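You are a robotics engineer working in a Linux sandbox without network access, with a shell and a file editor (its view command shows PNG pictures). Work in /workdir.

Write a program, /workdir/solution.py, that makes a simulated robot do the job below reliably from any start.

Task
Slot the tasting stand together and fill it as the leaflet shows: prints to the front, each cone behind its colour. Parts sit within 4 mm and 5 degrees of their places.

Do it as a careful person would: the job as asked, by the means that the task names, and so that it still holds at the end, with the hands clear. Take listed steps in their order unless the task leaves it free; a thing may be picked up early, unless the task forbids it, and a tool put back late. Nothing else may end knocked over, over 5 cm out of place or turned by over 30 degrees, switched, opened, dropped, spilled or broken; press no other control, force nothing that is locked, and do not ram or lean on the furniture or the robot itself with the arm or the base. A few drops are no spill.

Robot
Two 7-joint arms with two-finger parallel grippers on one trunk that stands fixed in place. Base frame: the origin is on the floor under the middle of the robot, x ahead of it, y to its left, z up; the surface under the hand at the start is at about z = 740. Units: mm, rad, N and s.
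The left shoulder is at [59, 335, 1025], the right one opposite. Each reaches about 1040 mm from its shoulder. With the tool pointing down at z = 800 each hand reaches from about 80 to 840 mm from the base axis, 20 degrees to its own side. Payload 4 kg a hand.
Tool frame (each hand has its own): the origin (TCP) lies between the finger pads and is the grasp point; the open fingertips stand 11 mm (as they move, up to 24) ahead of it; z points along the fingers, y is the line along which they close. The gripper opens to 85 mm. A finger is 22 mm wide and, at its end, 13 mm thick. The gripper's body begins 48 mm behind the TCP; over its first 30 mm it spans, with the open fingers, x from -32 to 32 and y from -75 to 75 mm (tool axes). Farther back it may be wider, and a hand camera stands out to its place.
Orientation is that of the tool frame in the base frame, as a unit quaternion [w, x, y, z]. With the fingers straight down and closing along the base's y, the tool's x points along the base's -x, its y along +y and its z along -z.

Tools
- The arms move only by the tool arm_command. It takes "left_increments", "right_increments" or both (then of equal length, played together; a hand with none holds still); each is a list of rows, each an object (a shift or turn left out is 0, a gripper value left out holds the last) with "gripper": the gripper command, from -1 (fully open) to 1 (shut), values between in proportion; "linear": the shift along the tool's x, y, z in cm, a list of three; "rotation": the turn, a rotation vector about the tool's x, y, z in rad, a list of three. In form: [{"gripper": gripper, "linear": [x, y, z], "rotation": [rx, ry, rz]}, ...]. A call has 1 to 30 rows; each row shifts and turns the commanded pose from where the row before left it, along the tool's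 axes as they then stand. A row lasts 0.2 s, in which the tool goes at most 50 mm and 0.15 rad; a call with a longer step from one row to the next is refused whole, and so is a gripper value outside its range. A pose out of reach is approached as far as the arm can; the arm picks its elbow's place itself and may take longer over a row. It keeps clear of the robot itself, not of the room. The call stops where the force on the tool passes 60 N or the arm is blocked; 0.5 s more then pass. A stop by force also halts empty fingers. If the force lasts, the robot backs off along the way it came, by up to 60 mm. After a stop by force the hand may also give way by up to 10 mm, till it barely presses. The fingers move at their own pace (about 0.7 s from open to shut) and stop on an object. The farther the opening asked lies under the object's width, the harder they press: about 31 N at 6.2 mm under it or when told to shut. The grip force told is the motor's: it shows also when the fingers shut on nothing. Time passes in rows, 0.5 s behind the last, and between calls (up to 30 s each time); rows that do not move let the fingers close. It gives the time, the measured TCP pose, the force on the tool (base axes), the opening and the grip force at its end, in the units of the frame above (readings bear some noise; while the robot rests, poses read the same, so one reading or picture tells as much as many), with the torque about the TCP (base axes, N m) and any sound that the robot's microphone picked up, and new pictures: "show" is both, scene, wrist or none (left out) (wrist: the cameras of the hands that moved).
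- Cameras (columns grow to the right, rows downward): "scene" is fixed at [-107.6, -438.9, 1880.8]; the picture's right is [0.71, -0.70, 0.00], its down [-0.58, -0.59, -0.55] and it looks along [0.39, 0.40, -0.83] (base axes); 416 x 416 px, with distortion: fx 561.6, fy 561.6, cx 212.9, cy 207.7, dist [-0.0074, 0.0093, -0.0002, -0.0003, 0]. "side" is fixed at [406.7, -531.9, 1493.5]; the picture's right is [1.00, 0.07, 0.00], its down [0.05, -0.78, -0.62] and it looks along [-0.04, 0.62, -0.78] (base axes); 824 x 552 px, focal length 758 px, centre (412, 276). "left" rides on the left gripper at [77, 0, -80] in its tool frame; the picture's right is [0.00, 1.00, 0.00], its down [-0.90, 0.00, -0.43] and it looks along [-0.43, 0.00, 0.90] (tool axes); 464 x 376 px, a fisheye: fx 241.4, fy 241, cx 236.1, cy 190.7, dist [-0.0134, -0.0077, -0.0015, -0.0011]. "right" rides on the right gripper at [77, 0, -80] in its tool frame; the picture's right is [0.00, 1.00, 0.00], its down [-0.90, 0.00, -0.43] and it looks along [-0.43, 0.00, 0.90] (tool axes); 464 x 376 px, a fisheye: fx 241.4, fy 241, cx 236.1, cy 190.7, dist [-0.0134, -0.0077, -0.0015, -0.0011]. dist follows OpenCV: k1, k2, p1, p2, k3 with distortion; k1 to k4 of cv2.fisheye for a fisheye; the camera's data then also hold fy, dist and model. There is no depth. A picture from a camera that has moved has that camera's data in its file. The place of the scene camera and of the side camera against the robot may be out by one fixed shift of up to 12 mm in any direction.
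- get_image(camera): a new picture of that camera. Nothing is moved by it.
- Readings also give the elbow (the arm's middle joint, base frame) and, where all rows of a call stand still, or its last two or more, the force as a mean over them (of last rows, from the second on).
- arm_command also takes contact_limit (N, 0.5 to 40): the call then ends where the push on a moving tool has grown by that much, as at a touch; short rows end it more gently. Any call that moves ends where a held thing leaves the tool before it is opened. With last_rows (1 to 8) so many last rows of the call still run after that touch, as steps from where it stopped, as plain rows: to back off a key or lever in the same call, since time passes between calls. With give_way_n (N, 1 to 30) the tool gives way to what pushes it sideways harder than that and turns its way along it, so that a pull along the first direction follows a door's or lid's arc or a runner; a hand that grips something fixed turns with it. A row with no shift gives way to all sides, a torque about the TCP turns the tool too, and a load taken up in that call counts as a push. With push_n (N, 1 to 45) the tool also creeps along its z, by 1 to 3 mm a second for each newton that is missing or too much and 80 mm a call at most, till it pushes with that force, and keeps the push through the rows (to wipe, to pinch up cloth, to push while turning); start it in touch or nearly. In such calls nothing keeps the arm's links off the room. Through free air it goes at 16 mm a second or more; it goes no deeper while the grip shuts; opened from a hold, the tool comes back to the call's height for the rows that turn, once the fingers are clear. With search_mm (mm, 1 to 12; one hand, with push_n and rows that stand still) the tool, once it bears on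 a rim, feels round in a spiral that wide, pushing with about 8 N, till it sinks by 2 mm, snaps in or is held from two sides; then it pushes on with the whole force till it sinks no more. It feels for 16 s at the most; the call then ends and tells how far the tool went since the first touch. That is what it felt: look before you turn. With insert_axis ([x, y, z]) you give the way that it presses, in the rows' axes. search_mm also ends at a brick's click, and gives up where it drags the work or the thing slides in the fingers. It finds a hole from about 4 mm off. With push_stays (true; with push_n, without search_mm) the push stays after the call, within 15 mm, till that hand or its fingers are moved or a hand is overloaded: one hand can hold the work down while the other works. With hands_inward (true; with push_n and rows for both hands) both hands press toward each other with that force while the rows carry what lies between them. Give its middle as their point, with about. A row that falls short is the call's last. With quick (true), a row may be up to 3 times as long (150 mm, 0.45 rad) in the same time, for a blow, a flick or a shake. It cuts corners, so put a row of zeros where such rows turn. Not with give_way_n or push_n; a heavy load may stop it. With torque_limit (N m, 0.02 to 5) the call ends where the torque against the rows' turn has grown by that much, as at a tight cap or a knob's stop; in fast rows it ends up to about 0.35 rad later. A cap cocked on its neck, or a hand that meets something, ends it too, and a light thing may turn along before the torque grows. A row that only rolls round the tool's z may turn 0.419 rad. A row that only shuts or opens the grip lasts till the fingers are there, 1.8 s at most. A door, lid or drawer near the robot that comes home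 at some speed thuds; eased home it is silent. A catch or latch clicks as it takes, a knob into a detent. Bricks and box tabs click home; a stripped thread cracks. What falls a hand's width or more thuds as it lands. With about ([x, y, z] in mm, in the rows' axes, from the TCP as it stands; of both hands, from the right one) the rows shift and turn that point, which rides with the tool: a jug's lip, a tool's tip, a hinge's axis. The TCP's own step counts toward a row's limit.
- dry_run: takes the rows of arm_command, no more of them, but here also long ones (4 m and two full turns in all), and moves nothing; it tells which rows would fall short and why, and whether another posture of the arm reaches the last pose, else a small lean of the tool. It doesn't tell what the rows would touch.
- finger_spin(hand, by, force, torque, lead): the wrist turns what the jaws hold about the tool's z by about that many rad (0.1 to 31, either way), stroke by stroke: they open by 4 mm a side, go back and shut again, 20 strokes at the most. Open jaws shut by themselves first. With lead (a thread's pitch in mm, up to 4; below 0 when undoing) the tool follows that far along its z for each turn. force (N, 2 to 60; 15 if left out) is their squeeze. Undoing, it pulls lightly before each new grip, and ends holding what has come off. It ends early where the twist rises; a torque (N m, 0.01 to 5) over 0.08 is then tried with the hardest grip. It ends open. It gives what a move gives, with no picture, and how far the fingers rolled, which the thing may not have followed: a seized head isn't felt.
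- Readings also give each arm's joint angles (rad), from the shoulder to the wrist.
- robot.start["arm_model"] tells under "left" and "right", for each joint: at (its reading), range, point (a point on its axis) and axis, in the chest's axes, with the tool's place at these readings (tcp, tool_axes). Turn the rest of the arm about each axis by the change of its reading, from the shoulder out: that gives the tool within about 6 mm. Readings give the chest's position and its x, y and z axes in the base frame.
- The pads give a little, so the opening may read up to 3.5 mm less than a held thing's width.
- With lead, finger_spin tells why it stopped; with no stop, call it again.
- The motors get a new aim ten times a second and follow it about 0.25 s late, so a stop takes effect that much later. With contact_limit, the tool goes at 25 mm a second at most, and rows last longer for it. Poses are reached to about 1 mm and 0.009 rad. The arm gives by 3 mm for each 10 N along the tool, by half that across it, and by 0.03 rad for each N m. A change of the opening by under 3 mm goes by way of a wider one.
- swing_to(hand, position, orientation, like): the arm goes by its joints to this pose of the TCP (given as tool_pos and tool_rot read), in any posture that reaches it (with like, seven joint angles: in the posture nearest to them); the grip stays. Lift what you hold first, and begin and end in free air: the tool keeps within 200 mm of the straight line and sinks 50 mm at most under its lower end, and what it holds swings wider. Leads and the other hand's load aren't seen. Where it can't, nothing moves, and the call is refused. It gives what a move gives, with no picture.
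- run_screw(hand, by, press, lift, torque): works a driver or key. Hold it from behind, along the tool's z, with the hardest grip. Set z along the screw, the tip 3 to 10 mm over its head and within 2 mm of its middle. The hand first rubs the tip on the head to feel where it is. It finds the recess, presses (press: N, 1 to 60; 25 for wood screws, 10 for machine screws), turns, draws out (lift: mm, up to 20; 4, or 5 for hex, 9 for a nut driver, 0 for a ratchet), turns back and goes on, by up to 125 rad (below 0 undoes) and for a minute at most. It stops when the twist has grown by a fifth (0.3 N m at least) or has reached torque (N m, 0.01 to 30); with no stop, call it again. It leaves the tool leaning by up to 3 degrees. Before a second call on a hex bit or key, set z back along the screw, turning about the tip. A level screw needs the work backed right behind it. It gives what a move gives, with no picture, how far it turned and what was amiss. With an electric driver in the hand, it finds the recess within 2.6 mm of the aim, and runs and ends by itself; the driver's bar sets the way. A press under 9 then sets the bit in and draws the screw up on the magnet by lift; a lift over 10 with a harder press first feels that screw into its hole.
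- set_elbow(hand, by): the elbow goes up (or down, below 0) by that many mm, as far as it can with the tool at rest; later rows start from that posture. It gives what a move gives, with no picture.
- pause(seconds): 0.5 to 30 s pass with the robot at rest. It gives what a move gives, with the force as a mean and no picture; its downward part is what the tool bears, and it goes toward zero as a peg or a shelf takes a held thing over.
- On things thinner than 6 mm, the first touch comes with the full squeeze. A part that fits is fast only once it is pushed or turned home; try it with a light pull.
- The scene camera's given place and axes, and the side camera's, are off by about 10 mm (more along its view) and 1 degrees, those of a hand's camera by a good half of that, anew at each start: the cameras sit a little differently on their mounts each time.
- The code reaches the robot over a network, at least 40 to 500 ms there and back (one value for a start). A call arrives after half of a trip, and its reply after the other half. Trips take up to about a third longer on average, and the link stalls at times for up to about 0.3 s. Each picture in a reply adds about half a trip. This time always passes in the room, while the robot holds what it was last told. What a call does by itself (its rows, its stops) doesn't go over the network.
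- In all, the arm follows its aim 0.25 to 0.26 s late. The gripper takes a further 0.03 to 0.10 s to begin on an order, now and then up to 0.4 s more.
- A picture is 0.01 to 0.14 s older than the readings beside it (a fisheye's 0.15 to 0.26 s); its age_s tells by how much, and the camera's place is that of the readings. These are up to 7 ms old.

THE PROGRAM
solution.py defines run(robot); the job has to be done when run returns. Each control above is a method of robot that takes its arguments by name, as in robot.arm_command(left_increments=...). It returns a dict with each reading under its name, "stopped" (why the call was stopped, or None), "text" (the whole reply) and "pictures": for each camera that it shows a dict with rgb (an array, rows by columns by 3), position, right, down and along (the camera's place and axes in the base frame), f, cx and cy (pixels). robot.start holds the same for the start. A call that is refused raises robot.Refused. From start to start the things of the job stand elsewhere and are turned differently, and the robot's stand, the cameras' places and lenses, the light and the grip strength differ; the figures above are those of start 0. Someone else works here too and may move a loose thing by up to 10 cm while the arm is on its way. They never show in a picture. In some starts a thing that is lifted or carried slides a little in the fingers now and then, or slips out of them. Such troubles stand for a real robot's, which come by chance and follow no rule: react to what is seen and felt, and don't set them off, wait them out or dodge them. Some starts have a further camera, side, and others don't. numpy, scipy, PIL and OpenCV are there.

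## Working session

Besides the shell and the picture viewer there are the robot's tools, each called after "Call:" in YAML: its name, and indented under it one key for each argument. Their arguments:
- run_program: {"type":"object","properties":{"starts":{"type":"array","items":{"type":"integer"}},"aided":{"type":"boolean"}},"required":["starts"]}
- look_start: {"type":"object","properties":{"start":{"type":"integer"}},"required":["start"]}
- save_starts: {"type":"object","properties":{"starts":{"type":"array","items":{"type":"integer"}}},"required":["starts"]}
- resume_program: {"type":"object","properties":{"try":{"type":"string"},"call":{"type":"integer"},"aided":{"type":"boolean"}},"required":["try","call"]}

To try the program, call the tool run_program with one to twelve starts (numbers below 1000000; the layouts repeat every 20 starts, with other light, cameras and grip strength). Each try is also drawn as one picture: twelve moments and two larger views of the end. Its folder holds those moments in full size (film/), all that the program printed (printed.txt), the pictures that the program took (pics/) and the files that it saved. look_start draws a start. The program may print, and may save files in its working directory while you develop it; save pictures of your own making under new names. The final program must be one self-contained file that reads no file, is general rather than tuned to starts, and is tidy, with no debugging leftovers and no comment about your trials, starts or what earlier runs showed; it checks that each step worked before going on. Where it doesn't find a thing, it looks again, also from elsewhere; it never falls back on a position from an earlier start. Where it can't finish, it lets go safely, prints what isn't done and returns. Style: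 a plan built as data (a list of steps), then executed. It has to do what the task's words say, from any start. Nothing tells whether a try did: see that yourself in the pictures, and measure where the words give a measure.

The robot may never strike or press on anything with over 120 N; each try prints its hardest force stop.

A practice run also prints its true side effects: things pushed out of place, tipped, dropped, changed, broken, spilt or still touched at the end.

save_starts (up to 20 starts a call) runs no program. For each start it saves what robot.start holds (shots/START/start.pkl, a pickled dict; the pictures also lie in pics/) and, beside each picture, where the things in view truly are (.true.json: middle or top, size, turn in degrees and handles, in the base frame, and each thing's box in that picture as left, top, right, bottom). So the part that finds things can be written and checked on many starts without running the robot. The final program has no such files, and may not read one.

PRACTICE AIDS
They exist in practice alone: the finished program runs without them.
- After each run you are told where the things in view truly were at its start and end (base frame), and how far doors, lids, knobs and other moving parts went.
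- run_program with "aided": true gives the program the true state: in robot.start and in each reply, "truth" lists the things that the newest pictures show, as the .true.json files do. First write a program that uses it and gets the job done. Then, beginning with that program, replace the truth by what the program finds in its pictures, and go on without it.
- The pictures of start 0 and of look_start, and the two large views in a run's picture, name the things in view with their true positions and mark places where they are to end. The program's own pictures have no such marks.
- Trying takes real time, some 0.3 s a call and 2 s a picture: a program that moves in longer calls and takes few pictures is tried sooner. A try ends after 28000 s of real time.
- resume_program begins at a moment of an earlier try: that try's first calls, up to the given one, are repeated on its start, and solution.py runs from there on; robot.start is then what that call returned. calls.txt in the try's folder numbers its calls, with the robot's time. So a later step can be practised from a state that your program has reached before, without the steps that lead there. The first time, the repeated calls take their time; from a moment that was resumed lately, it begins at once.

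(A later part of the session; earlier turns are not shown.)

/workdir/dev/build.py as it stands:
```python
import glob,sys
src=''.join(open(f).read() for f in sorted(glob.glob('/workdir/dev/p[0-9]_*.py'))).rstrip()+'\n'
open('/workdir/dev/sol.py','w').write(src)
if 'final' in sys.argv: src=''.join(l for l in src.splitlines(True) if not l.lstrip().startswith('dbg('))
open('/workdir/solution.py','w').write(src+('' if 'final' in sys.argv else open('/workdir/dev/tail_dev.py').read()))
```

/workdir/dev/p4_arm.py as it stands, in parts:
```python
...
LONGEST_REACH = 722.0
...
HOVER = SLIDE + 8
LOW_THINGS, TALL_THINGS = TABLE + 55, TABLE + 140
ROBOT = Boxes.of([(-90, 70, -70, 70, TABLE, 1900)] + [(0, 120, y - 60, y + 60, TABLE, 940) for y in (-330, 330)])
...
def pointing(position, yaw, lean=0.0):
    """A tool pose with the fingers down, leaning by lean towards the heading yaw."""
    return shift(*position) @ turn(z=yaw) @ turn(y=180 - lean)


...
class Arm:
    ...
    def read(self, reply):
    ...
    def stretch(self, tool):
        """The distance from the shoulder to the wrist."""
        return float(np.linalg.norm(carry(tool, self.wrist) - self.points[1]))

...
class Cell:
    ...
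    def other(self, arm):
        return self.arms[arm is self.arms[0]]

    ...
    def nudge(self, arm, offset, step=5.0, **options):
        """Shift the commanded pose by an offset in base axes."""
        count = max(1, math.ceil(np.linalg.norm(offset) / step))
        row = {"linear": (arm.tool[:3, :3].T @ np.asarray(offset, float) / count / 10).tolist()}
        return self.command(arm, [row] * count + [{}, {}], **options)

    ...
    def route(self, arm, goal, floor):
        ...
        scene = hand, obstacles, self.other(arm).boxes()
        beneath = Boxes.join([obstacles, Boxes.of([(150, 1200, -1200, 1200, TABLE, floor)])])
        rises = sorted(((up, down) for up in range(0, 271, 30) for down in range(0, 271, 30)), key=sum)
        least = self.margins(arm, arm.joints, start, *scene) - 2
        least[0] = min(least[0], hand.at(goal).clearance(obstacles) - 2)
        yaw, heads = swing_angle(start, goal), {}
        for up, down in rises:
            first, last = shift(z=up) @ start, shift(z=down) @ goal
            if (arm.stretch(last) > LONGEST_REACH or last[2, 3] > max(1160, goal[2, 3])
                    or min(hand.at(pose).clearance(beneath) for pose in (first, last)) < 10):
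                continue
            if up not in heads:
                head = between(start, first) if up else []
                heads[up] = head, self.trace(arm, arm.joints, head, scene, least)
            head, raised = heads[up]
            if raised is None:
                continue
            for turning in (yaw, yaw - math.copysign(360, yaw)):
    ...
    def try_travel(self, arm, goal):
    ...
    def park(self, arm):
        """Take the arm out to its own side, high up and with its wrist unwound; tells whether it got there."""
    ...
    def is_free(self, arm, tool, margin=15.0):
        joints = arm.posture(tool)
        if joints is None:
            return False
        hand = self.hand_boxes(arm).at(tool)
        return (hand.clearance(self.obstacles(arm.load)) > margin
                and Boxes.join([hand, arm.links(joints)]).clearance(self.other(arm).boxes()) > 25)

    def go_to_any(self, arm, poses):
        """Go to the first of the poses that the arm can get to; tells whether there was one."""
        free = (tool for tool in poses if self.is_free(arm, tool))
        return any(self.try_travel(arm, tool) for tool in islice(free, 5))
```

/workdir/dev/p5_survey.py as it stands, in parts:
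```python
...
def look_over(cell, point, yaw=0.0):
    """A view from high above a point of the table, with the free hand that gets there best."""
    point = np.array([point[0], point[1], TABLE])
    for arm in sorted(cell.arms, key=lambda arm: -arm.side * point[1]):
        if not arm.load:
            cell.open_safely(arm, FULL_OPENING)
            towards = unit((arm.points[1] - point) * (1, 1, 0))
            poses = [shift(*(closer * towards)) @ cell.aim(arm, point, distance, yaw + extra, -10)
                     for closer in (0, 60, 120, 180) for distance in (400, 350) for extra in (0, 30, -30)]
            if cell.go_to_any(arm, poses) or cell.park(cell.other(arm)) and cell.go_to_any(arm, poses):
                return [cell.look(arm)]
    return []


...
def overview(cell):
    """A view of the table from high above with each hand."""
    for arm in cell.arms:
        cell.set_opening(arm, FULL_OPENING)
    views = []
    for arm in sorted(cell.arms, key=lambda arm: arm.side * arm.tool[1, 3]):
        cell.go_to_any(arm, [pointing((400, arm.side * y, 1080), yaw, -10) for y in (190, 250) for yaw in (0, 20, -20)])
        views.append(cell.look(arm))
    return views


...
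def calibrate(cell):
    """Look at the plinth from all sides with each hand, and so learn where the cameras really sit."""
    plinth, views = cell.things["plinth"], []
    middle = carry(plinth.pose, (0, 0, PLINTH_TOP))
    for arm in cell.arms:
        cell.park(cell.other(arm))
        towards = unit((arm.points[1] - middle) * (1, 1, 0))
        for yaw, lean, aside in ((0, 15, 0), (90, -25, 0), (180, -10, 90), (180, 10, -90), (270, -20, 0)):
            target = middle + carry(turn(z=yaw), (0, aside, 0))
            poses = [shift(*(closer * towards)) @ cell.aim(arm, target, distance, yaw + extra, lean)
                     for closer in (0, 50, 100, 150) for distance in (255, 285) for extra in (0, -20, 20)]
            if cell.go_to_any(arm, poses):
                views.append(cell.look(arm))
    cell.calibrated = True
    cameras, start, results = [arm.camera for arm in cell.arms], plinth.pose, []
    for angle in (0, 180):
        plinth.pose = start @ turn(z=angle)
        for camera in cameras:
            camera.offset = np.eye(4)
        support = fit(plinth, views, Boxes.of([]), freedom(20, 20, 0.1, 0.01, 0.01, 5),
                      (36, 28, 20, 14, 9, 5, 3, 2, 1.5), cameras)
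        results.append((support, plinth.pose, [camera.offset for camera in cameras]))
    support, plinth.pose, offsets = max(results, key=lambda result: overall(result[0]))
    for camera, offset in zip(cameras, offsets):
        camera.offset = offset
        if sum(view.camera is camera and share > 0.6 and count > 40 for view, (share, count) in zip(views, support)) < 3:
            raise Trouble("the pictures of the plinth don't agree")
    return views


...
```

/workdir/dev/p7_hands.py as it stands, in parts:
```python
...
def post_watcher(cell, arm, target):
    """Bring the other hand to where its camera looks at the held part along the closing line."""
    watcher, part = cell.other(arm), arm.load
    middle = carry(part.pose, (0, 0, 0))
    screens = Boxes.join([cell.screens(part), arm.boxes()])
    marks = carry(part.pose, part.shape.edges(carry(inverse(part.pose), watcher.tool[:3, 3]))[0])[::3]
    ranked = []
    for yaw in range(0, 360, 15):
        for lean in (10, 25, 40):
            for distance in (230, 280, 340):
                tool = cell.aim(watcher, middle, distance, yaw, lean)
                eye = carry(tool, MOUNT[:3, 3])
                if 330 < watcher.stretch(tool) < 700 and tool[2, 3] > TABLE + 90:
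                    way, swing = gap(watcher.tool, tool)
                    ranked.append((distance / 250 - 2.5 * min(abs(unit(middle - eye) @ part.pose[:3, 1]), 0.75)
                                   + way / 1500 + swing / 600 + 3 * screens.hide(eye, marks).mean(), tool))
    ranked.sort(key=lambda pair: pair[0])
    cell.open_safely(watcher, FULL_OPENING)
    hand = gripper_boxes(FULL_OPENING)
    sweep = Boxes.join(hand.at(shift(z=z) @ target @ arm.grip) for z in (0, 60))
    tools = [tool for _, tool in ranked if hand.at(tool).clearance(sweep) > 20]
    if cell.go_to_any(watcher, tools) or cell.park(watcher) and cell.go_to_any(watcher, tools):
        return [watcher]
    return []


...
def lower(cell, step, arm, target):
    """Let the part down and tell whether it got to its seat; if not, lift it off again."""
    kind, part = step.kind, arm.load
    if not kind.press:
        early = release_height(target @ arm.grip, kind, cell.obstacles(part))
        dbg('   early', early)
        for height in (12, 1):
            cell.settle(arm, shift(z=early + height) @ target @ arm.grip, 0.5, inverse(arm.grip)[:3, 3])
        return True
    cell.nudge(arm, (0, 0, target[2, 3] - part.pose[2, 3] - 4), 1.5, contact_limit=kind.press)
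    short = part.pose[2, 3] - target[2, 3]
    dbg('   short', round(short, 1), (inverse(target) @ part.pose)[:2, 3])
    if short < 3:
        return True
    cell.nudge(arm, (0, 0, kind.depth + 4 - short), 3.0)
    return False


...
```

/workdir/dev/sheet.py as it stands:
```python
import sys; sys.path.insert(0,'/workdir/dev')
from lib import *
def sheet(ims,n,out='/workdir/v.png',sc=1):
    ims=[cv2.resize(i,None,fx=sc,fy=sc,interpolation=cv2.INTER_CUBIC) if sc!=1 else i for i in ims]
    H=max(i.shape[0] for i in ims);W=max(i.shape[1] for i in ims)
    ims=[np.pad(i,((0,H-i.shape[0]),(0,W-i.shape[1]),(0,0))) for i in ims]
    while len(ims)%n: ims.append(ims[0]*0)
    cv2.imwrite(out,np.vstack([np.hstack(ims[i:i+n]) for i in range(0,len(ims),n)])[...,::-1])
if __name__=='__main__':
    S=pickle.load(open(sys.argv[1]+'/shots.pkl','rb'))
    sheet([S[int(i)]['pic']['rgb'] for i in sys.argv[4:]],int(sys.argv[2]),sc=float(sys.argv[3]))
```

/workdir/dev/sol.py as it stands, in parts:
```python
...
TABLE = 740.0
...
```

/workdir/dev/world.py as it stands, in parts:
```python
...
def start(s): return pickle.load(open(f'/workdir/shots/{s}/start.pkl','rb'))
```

```bash
cd /workdir; sed -n '/STEP toothpick/,$p' runs/014_start22/log.txt | grep -E "^STEP|choice|off |short|SEATED|TROUBLE|early|contact_limit': 5" | cut -c1-170 | head -120; for s in 21 23 24 26; do echo == $s;  grep -E "^STEP|short|SEATED" runs/014_start$s/log.txt | cut -c1-100 | grep -v STEP; done
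```

```text
STEP toothpick pot
   choice left 2.2 [-0.26  0.   -0.97] 54
#313 849s arm_c l 14 {'contact_limit': 5} [273.7, -108.7, 788.6] F [0.2, 0.6, 0.1] T [0.02, -0.02, 0.01] w 40.3 0.1 q [0.6, 0.8, -0.6, 1.9, 0.8, 0.4, -0.2] 
   off [-1.   -1.2  22.88  0.3  -0.58  0.13]
   off [ 0.33  0.1   1.1   0.17 -1.58  0.11]
   off [ 0.48  0.    0.75 -0.15 -0.4   0.05]
#333 889s arm_c l 18 {'contact_limit': 5} [335.3, -111.2, 812.8] F [0.0, 0.1, 0.7] T [0.03, 0.02, 0.02] w 27.9 35.0 q [1.0, 0.7, -0.2, 1.7, 0.7, 0.7, -1.7] stopped in row
   short 19.4 [-0.41  0.32]
   off [-1.58 -0.3   0.44 -0.68  0.84  0.1 ]
   off [ 0.13 -0.2  -0.74 -0.09 -0.79 -0.25]
#348 913s arm_c l 18 {'contact_limit': 5} [334.4, -110.8, 797.9] F [-0.8, 0.2, -0.6] T [0.01, 0.01, -0.02] w 27.9 34.8 q [1.0, 0.7, -0.2, 1.7, 0.7, 0.7, -1.7] stopped in 
   short 4.3 [0.37 0.27]
   off [ 0.07 -0.66  0.9   0.53  0.19 -0.01]
#355 925s arm_c l 18 {'contact_limit': 5} [334.3, -111.6, 811.6] F [-0.7, 0.4, 0.4] T [0.03, -0.02, -0.02] w 27.9 34.6 q [1.0, 0.7, -0.2, 1.7, 0.6, 0.7, -1.7] stopped in 
   short 18.1 [ 0.58 -0.44]
   off [-1.16  1.53  0.17  0.04  0.43  0.02]
#363 939s arm_c l 19 {'contact_limit': 5} [333.9, -110.4, 797.9] F [0.9, -0.9, 0.4] T [0.0, -0.02, 0.01] w 27.9 34.9 q [1.1, 0.7, -0.2, 1.7, 0.7, 0.7, -1.7] stopped in ro
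   short 4.2 [0.49 0.27]
   off [-0.13 -0.72  0.46  0.04  0.13  0.04]
#371 954s arm_c l 18 {'contact_limit': 5} [333.5, -110.4, 798.2] F [-0.4, 0.6, 0.4] T [-0.02, 0.0, -0.02] w 27.9 34.8 q [1.1, 0.7, -0.2, 1.7, 0.7, 0.7, -1.7] stopped in r
   short 4.5 [ 0.08 -0.63]
   off [ 2.23 -0.79  0.45  0.04 -0.06  0.11]
#376 963s arm_c l 18 {'contact_limit': 5} [334.8, -110.9, 811.8] F [-1.9, 0.0, 0.4] T [0.02, 0.11, -0.02] w 27.9 34.8 q [1.0, 0.7, -0.2, 1.7, 0.6, 0.7, -1.7] stopped in r
   short 18.5 [0.76 0.47]
   off [-2.58 -0.74  0.27  0.07 -0.23  0.14]
#384 977s arm_c l 18 {'contact_limit': 5} [333.9, -110.9, 798.0] F [-0.9, -0.5, 0.1] T [-0.01, 0.02, -0.01] w 27.9 35.1 q [1.1, 0.7, -0.2, 1.7, 0.6, 0.7, -1.7] stopped in
   short 4.6 [-0.57 -0.51]
   off [ 1.81  0.66  0.6   0.17 -0.32  0.14]
#389 986s arm_c l 19 {'contact_limit': 5} [335.5, -110.2, 813.2] F [0.1, -0.3, 0.3] T [-0.01, -0.04, -0.04] w 27.9 34.9 q [1.0, 0.7, -0.2, 1.7, 0.6, 0.7, -1.7] stopped in
   short 20.0 [0.11 0.53]
   off [-2.3   0.63  0.09  0.07 -0.27  0.27]
#397 1000s arm_c l 19 {'contact_limit': 5} [333.4, -109.8, 798.1] F [-0.2, -0.6, 0.5] T [-0.02, 0.03, 0.02] w 27.9 34.7 q [1.1, 0.7, -0.2, 1.7, 0.6, 0.7, -1.7] stopped in
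   short 4.5 [-0.31  0.26]
   off [ 1.99 -1.71  0.35  0.14 -0.28  0.26]
#405 1012s arm_c l 18 {'contact_limit': 5} [333.7, -110.9, 811.3] F [-0.1, 0.7, -0.1] T [0.0, 0.03, 0.01] w 27.9 35.7 q [1.1, 0.7, -0.2, 1.7, 0.6, 0.7, -1.7] stopped in r
   short 18.4 [ 1.04 -0.27]
TROUBLE Trouble("the toothpick pot doesn't go in")
   off [ 1.11 -0.47 21.58 -0.32  0.69 -0.19]
   off [-0.29 -0.14 -0.92 -0.26 -0.29  0.29]
#418 1037s arm_c l 18 {'contact_limit': 5} [334.1, -111.2, 797.9] F [0.8, -0.8, 0.5] T [0.01, 0.01, -0.04] w 27.9 35.0 q [1.1, 0.7, -0.2, 1.7, 0.6, 0.7, -1.7] stopped in 
   short 4.3 [0.23 0.44]
   off [-0.27  0.18  0.59 -0.21 -0.19  0.34]
#426 1051s arm_c l 18 {'contact_limit': 5} [333.8, -111.2, 798.2] F [0.5, 0.8, -0.2] T [0.04, 0.0, 0.02] w 27.9 34.9 q [1.1, 0.7, -0.2, 1.7, 0.6, 0.7, -1.7] stopped in ro
   short 4.4 [0.23 0.56]
   off [ 0.04 -0.85  0.92 -0.17 -0.07  0.24]
#431 1060s arm_c l 18 {'contact_limit': 5} [334.0, -111.3, 811.4] F [0.1, 0.3, -0.4] T [0.03, 0.03, -0.01] w 27.9 34.6 q [1.1, 0.7, -0.2, 1.7, 0.6, 0.7, -1.7] stopped in 
   short 17.7 [ 0.16 -0.35]
   off [-0.47  2.72  0.58 -0.18  0.49  0.26]
#440 1076s arm_c l 18 {'contact_limit': 5} [334.8, -109.9, 797.8] F [-0.4, -1.1, 0.6] T [-0.04, 0.03, 0.01] w 27.9 34.6 q [1.1, 0.7, -0.2, 1.7, 0.6, 0.7, -1.7] stopped in
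   short 4.3 [-0.59  0.78]
   off [-0.75 -0.42 -0.34  0.41 -0.99 -0.18]
   off [-0.16 -0.17  0.3  -0.27  0.12  0.29]
#447 1090s arm_c l 18 {'contact_limit': 5} [333.4, -110.7, 798.0] F [-0.9, 0.9, 0.7] T [-0.01, 0.01, -0.03] w 27.9 34.9 q [1.1, 0.7, -0.1, 1.7, 0.6, 0.7, -1.7] stopped in
   short 4.6 [-0.36  0.04]
   off [ 1.78 -0.76  0.57 -0.29 -0.19  0.24]
#455 1103s arm_c l 18 {'contact_limit': 5} [335.2, -111.8, 812.9] F [0.1, -0.1, 0.3] T [0.02, 0.02, -0.01] w 27.9 35.1 q [1.1, 0.7, -0.2, 1.7, 0.6, 0.7, -1.7] stopped in 
   short 19.6 [-0.26  1.13]
   off [-2.12  0.16  0.85 -0.31  0.29  0.24]
#463 1117s arm_c l 18 {'contact_limit': 5} [333.5, -111.5, 798.0] F [0.0, -0.1, 0.5] T [0.03, 0.04, -0.03] w 27.9 34.9 q [1.1, 0.7, -0.1, 1.7, 0.6, 0.7, -1.7] stopped in 
   short 4.6 [-0.53 -0.29]
   off [ 1.38  1.34 -0.04 -0.35  0.24  0.23]
#470 1128s arm_c l 18 {'contact_limit': 5} [334.4, -110.1, 811.1] F [-2.4, -1.4, -0.7] T [-0.08, 0.12, 0.01] w 27.9 34.5 q [1.1, 0.7, -0.2, 1.7, 0.6, 0.7, -1.7] stopped i
   short 17.7 [0.52 0.27]
   off [-1.76 -0.37  0.49 -0.38  0.28  0.23]
#475 1138s arm_c l 18 {'contact_limit': 5} [334.0, -110.4, 798.0] F [0.0, 0.1, -0.4] T [0.02, -0.01, 0.01] w 27.9 34.5 q [1.1, 0.7, -0.1, 1.7, 0.6, 0.7, -1.7] stopped in 
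   short 4.1 [-0.7   1.25]
   off [ 0.78 -1.13  0.97  0.14 -0.15 -0.07]
#483 1151s arm_c l 17 {'contact_limit': 5} [334.6, -110.6, 811.8] F [-1.1, 1.1, -0.7] T [0.04, 0.0, 0.02] w 27.9 34.1 q [1.1, 0.7, -0.1, 1.7, 0.6, 0.7, -1.7] stopped in r
   short 18.1 [ 0.51 -0.32]
TROUBLE Trouble("the toothpick pot doesn't go in")
   off [-1.44 -1.25 22.21  0.02  0.46 -0.18]
   off [ 0.28 -0.51  0.05  0.02 -0.16 -0.04]
#498 1179s arm_c l 18 {'contact_limit': 5} [334.7, -109.5, 798.0] F [-0.3, -0.6, -0.6] T [-0.05, 0.03, 0.01] w 27.9 34.1 q [1.1, 0.7, -0.1, 1.7, 0.6, 0.7, -1.7] stopped i
   short 3.3 [ 0.15 -0.61]
   off [-0.17 -0.21  0.4  -0.35 -0.05 -0.02]
#502 1189s arm_c l 18 {'contact_limit': 5} [334.4, -109.2, 797.9] F [-0.3, -0.7, 0.9] T [-0.02, 0.02, 0.01] w 27.9 34.8 q [1.1, 0.7, -0.1, 1.7, 0.6, 0.7, -1.7] stopped in
   short 3.1 [ 0.22 -0.65]
   off [-0.48 -1.85  0.43  0.03  0.11  0.04]
#507 1198s arm_c l 18 {'contact_limit': 5} [334.4, -110.8, 811.7] F [0.3, 0.4, 0.9] T [-0.02, 0.02, -0.01] w 27.9 34.8 q [1.1, 0.7, -0.1, 1.7, 0.6, 0.7, -1.6] stopped in 
   short 16.7 [ 0.18 -0.17]
   off [ 0.2   1.41  0.53  0.06  0.13 -0.1 ]
#515 1212s arm_c l 18 {'contact_limit': 5} [334.6, -109.4, 797.8] F [0.8, 0.4, 0.9] T [-0.02, 0.03, 0.02] w 27.9 34.8 q [1.1, 0.7, -0.1, 1.7, 0.6, 0.7, -1.7] stopped in r
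   short 3.2 [-0.24  0.32]
   off [-1.76 -1.06  0.13  0.05  0.04 -0.12]
#522 1226s arm_c l 18 {'contact_limit': 5} [334.0, -110.5, 797.7] F [0.9, 0.6, 0.2] T [0.01, 0.02, 0.02] w 27.9 34.8 q [1.1, 0.7, -0.1, 1.7, 0.6, 0.7, -1.7] stopped in ro
   short 2.6 [-0.3   0.49]
   SEATED toothpick pot True [ 0.32  0.68  1.12  0.23 -0.67  0.  ]
== 21
   short -0.4 [-0.25 -0.42]
   SEATED front side board True [-0.6  -0.4   0.49  0.04  0.2  -0.02]
   short 0.1 [-0.36  0.37]
   SEATED rear side board True [0.07 0.42 0.09 0.15 0.34 0.01]
   short 0.8 [1.07 0.07]
   SEATED label rail True [0.22 0.44 0.6  0.09 0.07 0.03]
   short 1.2 [-0.54  0.47]
   SEATED cone shelf True [-0.98  0.37  0.42 -0.17 -0.24 -0.13]
   short 1.2 [-0.39 -0.32]
   SEATED sign board True [-0.14  0.08  0.72  0.16  0.11 -0.14]
   SEATED red cone True [-0.05 -0.2   0.77  0.02 -0.71  0.  ]
   SEATED green cone True [ 0.28 -0.54 -0.17  0.1   0.11  0.  ]
   SEATED yellow cone True [-0.16 -0.89 -0.91 -0.07 -0.64 -0.  ]
   SEATED blue cone True [ 0.82 -0.21 -0.58  0.02  0.75  0.  ]
   short 14.2 [0.37 0.25]
   short 0.2 [0.45 0.34]
   SEATED toothpick pot True [ 0.08 -0.38 -0.28 -0.79 -1.21 -0.  ]
== 23
   short -1.5 [ 0.8  -0.72]
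   SEATED front side board True [ 0.32 -0.42 -0.12 -0.22  0.87  0.01]
   short -0.8 [-0.73  0.3 ]
   SEATED rear side board True [ 0.02  0.08  0.35 -0.27  0.31 -0.23]
   short 0.8 [0.23 0.16]
   SEATED label rail True [-0.08  0.35  0.89  0.7  -0.07  0.07]
   short 1.2 [-0.31  0.15]
   SEATED cone shelf True [-0.46  0.45  0.83  0.44 -0.23  0.22]
   short 1.0 [1.47 0.65]
   SEATED sign board True [ 0.37  0.89  0.3   0.81 -0.18 -0.09]
   SEATED red cone True [ 0.53 -0.25 -0.83 -0.31 -0.12  0.  ]
   SEATED green cone True [-0.28  0.16 -0.82 -0.04  0.09 -0.  ]
   SEATED yellow cone True [ 0.19  0.34 -1.21 -0.34 -0.31 -0.  ]
   SEATED blue cone True [-0.12  0.71 -1.1  -0.06 -0.46 -0.  ]
   short 13.9 [0.2  0.47]
   short 13.7 [ 0.7  -0.34]
   short 13.9 [ 0.06 -0.52]
   short 14.7 [ 0.31 -0.05]
   short 0.8 [0.12 0.41]
   SEATED toothpick pot True [ 0.68 -0.32 -1.01 -0.11  0.32  0.  ]
== 24
   short 14.6 [-1.35  0.71]
   short -0.1 [0.62 0.09]
   SEATED front side board True [ 0.68 -0.57  0.2  -0.81 -0.76  0.04]
   short 0.3 [-0.36  0.06]
   SEATED rear side board True [ 0.12  0.22  0.58 -0.09 -0.14  0.37]
   short 0.6 [ 1.12 -0.88]
   SEATED label rail True [-0.46 -0.79  0.76  0.33 -0.16 -0.05]
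   short -0.7 [-0.41  0.65]
   SEATED cone shelf True [ 0.48  0.35 -0.81 -0.41  0.05 -0.13]
   short 0.6 [-0.13  0.27]
   SEATED sign board True [-0.21  1.47  0.14  1.53 -0.14 -0.2 ]
   SEATED red cone True [ 0.08 -0.23  1.44 -0.15  0.3   0.  ]
   SEATED green cone True [ 0.2   0.28 -0.26 -0.23  0.66  0.  ]
   SEATED yellow cone True [-0.63  0.24  0.67 -0.75  0.57  0.  ]
   SEATED blue cone True [ 0.58  0.26 -0.93 -0.2   0.39  0.  ]
   short 2.3 [1.44 0.25]
   SEATED toothpick pot True [-1.    0.21  0.92 -0.44 -0.21 -0.  ]
== 26
   short 0.5 [0.21 0.27]
   SEATED front side board True [ 0.32  0.41  0.55 -0.06  0.01  0.24]
   short -1.6 [-0.16  0.02]
   SEATED rear side board True [-0.48 -0.18 -0.15 -0.25  0.29 -0.16]
   short -0.1 [ 0.56 -0.21]
   SEATED label rail True [-0.93 -0.72 -1.23 -0.53  0.23 -0.11]
   short -0.6 [0.63 0.42]
   SEATED cone shelf True [-0.23  0.25 -0.58  0.17  0.54 -0.19]
   short 0.3 [0.2  0.77]
   SEATED sign board True [-0.76  1.08  0.21  0.18 -0.08  0.25]
   SEATED red cone True [-0.66  0.19  1.11 -0.05  0.36  0.  ]
   SEATED green cone True [-0.02 -0.14  0.09  0.2   0.08 -0.  ]
   SEATED yellow cone True [ 0.12  0.57  1.17 -0.01 -0.9   0.  ]
   SEATED blue cone True [ 0.07  0.09  0.07  0.98 -0.55 -0.  ]
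   short 2.0 [0.49 0.16]
   SEATED toothpick pot True [-1.63  0.06  0.6   0.66 -0.93  0.  ]
```

```bash
cd /workdir; cat dev/ov.py | head -50; python3 dev/ov.py 014_start22 190 2>&1 | tail -3
```

```text
"""overlay: python3 ov.py RUN FIT [views...]  -> v.png (crop round the thing, zoomed)"""
import sys,pickle,glob
sys.path.insert(0,'/workdir/dev')
from sol import *
from sheet import sheet
def shape_of(name):
    if 'side' in name: return SIDE
    if 'rail' in name: return make_rail(CONE_COLOURS)
    if 'sign' in name: return SIGN
    if name=='cone shelf': return SHELF
    if name=='plinth': return PLINTH
    if 'pot' in name: return Pot()
    if name.endswith('cone'): return Cone(name.split()[0])
def rundir(r):
    g=sorted(glob.glob('/workdir/runs/%s*'%r)); return g[0]
def load_view(run,i,offset=None):
    d=pickle.load(open('%s/views/%03d.pkl'%(run,i),'rb'))
    c=Camera(); c.offset=d['offset'] if offset is None else offset; c.white=d['white']
    v=View(c,d['pic']); v.robot=Boxes(*d['robot']); v.id=i; v.things=d['things']; v.hand=d['hand']; return v
def draw(v,items,others,Z=3,crop=True,size=640,pad=25):
    im=cv2.resize(np.clip(v.rgb,0,255).astype(np.uint8),None,fx=Z,fy=Z,interpolation=cv2.INTER_CUBIC)
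    allp=[]
    for thing,col in items:
        e=visible_edges(v,thing,others)
        if not len(e[0]): continue
        p=v.pixels(carry(thing.pose,e[0])); allp.append(p)
        for x,y in p: cv2.circle(im,(int((x+.5)*Z*4-2),int((y+.5)*Z*4-2)),5,col,-1,cv2.LINE_AA,2)
    if crop and allp:
        p=np.vstack(allp); a=np.maximum(p.min(0)-pad,0)*Z; b=(p.max(0)+pad)*Z
        im=im[int(a[1]):int(b[1]),int(a[0]):int(b[0])]
    s=size/max(im.shape[:2]); im=cv2.resize(im,None,fx=s,fy=s,interpolation=cv2.INTER_AREA if s<1 else cv2.INTER_CUBIC)
    out=np.zeros((size,size,3),np.uint8); out[:im.shape[0],:im.shape[1]]=im
    cv2.putText(out,str(v.id),(5,20),0,0.7,(255,0,255),2)
    return out
def save(ims,n=None):
    n=n or min(len(ims),3 if len(ims)!=4 else 2)
    while len(ims)%n: ims.append(np.zeros_like(ims[0]))
    S=np.vstack([np.hstack(ims[i:i+n]) for i in range(0,len(ims),n)])
    cv2.imwrite('/workdir/v.png',S[...,::-1])
if __name__=='__main__':
    run=rundir(sys.argv[1]); F=pickle.load(open(run+'/fits.pkl','rb')); ims=[]
    for spec in sys.argv[2:]:
        if spec[0]=='v':   # a whole view with all things
            v=load_view(run,int(spec[1:])); ims.append(draw(v,[],None,crop=False)); continue
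        k,*vs=spec.split(':')
        name,ids,p0,p1,oth,play,offs=F[int(k)]
        for i,off in zip(ids,offs):
            if vs and str(i) not in vs[0].split(','): continue
            v=load_view(run,i,off)
            ims.append(draw(v,[(Thing(name,shape_of(name),p1),(0,255,255))],Boxes(*oth)))
```

```bash
cd /workdir; python3 dev/ov.py 014_start22 190 193 2>&1 | tail -3
```

```text
(no output)
```

View /workdir/v.png

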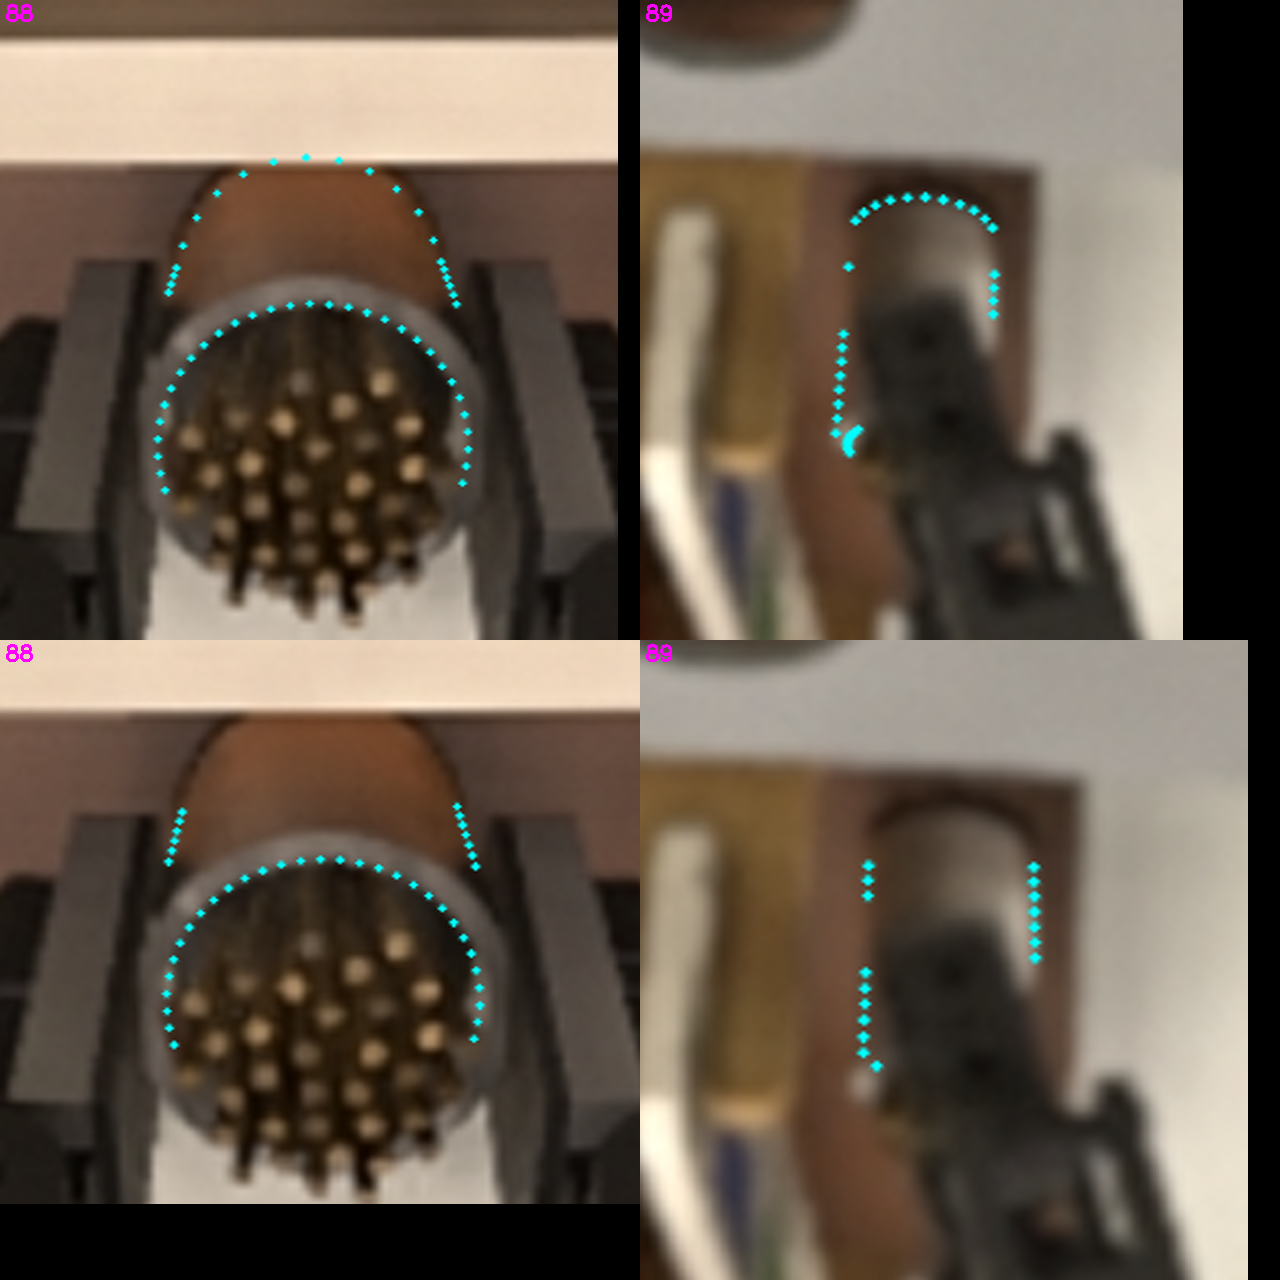

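```bash
cd /workdir/dev; cat ed.py; cat > /tmp/e.py <<'EOF'
import sys; sys.path.insert(0,'/workdir/dev')
from ed import *
import re
def R(f,a,b):
    s=open(f).read(); assert s.count(a)==1,(f,a,s.count(a)); open(f,'w').write(s.replace(a,b))
R('p4_arm.py','''    def go_to_any(self, arm, poses):
        """Go to the first of the poses that the arm can get to; tells whether there was one."""
        free = (tool for tool in poses if self.is_free(arm, tool))
        return any(self.try_travel(arm, tool) for tool in islice(free, 5))
''','''    def go_to_any(self, arm, poses, movers):
        """Go to the first of the poses that the arm can get to, parking the movers in turn while there is none."""
        for mover in (*movers, None):
            free = list(islice((tool for tool in poses if self.is_free(arm, tool)), 5))
            if any(self.try_travel(arm, tool) for tool in free):
                return True
            if mover and (free or mover is not arm):
                self.park(mover)
        return False
''')
R('p4_arm.py','''            if (arm.stretch(last) > LONGEST_REACH or last[2, 3] > max(1160, goal[2, 3])
''','''            if (arm.stretch(last) > LONGEST_REACH or last[2, 3] > max(CEILING, goal[2, 3])
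                    or first[2, 3] > max(CEILING, start[2, 3])
''')
R('p4_arm.py','LOW_THINGS, TALL_THINGS = TABLE + 55, TABLE + 140','LOW_THINGS, TALL_THINGS, CEILING = TABLE + 55, TABLE + 140, TABLE + 420')
s=open('p5_survey.py').read()
s=s.replace("if cell.go_to_any(arm, poses) or cell.park(cell.other(arm)) and cell.go_to_any(arm, poses):","if cell.go_to_any(arm, poses, (cell.other(arm), arm)):")
s=s.replace("""        cell.go_to_any(arm, [pointing((400, arm.side * y, 1080), yaw, -10) for y in (190, 250) for yaw in (0, 20, -20)])
""","""        poses = [pointing((400, arm.side * y, 1080), yaw, -10) for y in (190, 250) for yaw in (0, 20, -20)]
        cell.go_to_any(arm, poses, (arm,))
""")
s=s.replace("            if cell.go_to_any(arm, poses):\n                views.append","            if cell.go_to_any(arm, poses, (arm,)):\n                views.append")
open('p5_survey.py','w').write(s)
R('p7_hands.py','''    if cell.go_to_any(watcher, tools) or cell.park(watcher) and cell.go_to_any(watcher, tools):
        return [watcher]
    return []
''','''    return [watcher] if cell.go_to_any(watcher, tools, (watcher,)) else []
''')
R('p7_hands.py','''    if short < 3:
        return True
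''','''    if short < min(kind.depth / 2, 8):
        if short > 2.5:
            cell.nudge(arm, (0, 0, -short - 4), 1.5, contact_limit=1.5 * kind.press)
        return True
''')
EOF
python3 /tmp/e.py; grep -n "go_to_any" p*.py; python3 build.py; python3 -c "import sol"
```

```text
def sub(f,a,b):
    s=open(f).read(); assert s.count(a)==1,(f,a,s.count(a)); open(f,'w').write(s.replace(a,b))
def rep(f,a,b,new):
    """replace from a up to (not including) b"""
    s=open(f).read(); assert s.count(a)==1,(f,a,s.count(a)); i=s.index(a); j=s.index(b,i+len(a)) if b else len(s); open(f,'w').write(s[:i]+new+s[j:])
p4_arm.py:380:    def go_to_any(self, arm, poses, movers):
p5_survey.py:43:            if cell.go_to_any(arm, poses, (cell.other(arm), arm)):
p5_survey.py:56:            if cell.go_to_any(arm, poses, (cell.other(arm), arm)):
p5_survey.py:68:        cell.go_to_any(arm, poses, (arm,))
p5_survey.py:193:            if cell.go_to_any(arm, poses, (arm,)):
p7_hands.py:50:    return [watcher] if cell.go_to_any(watcher, tools, (watcher,)) else []
```

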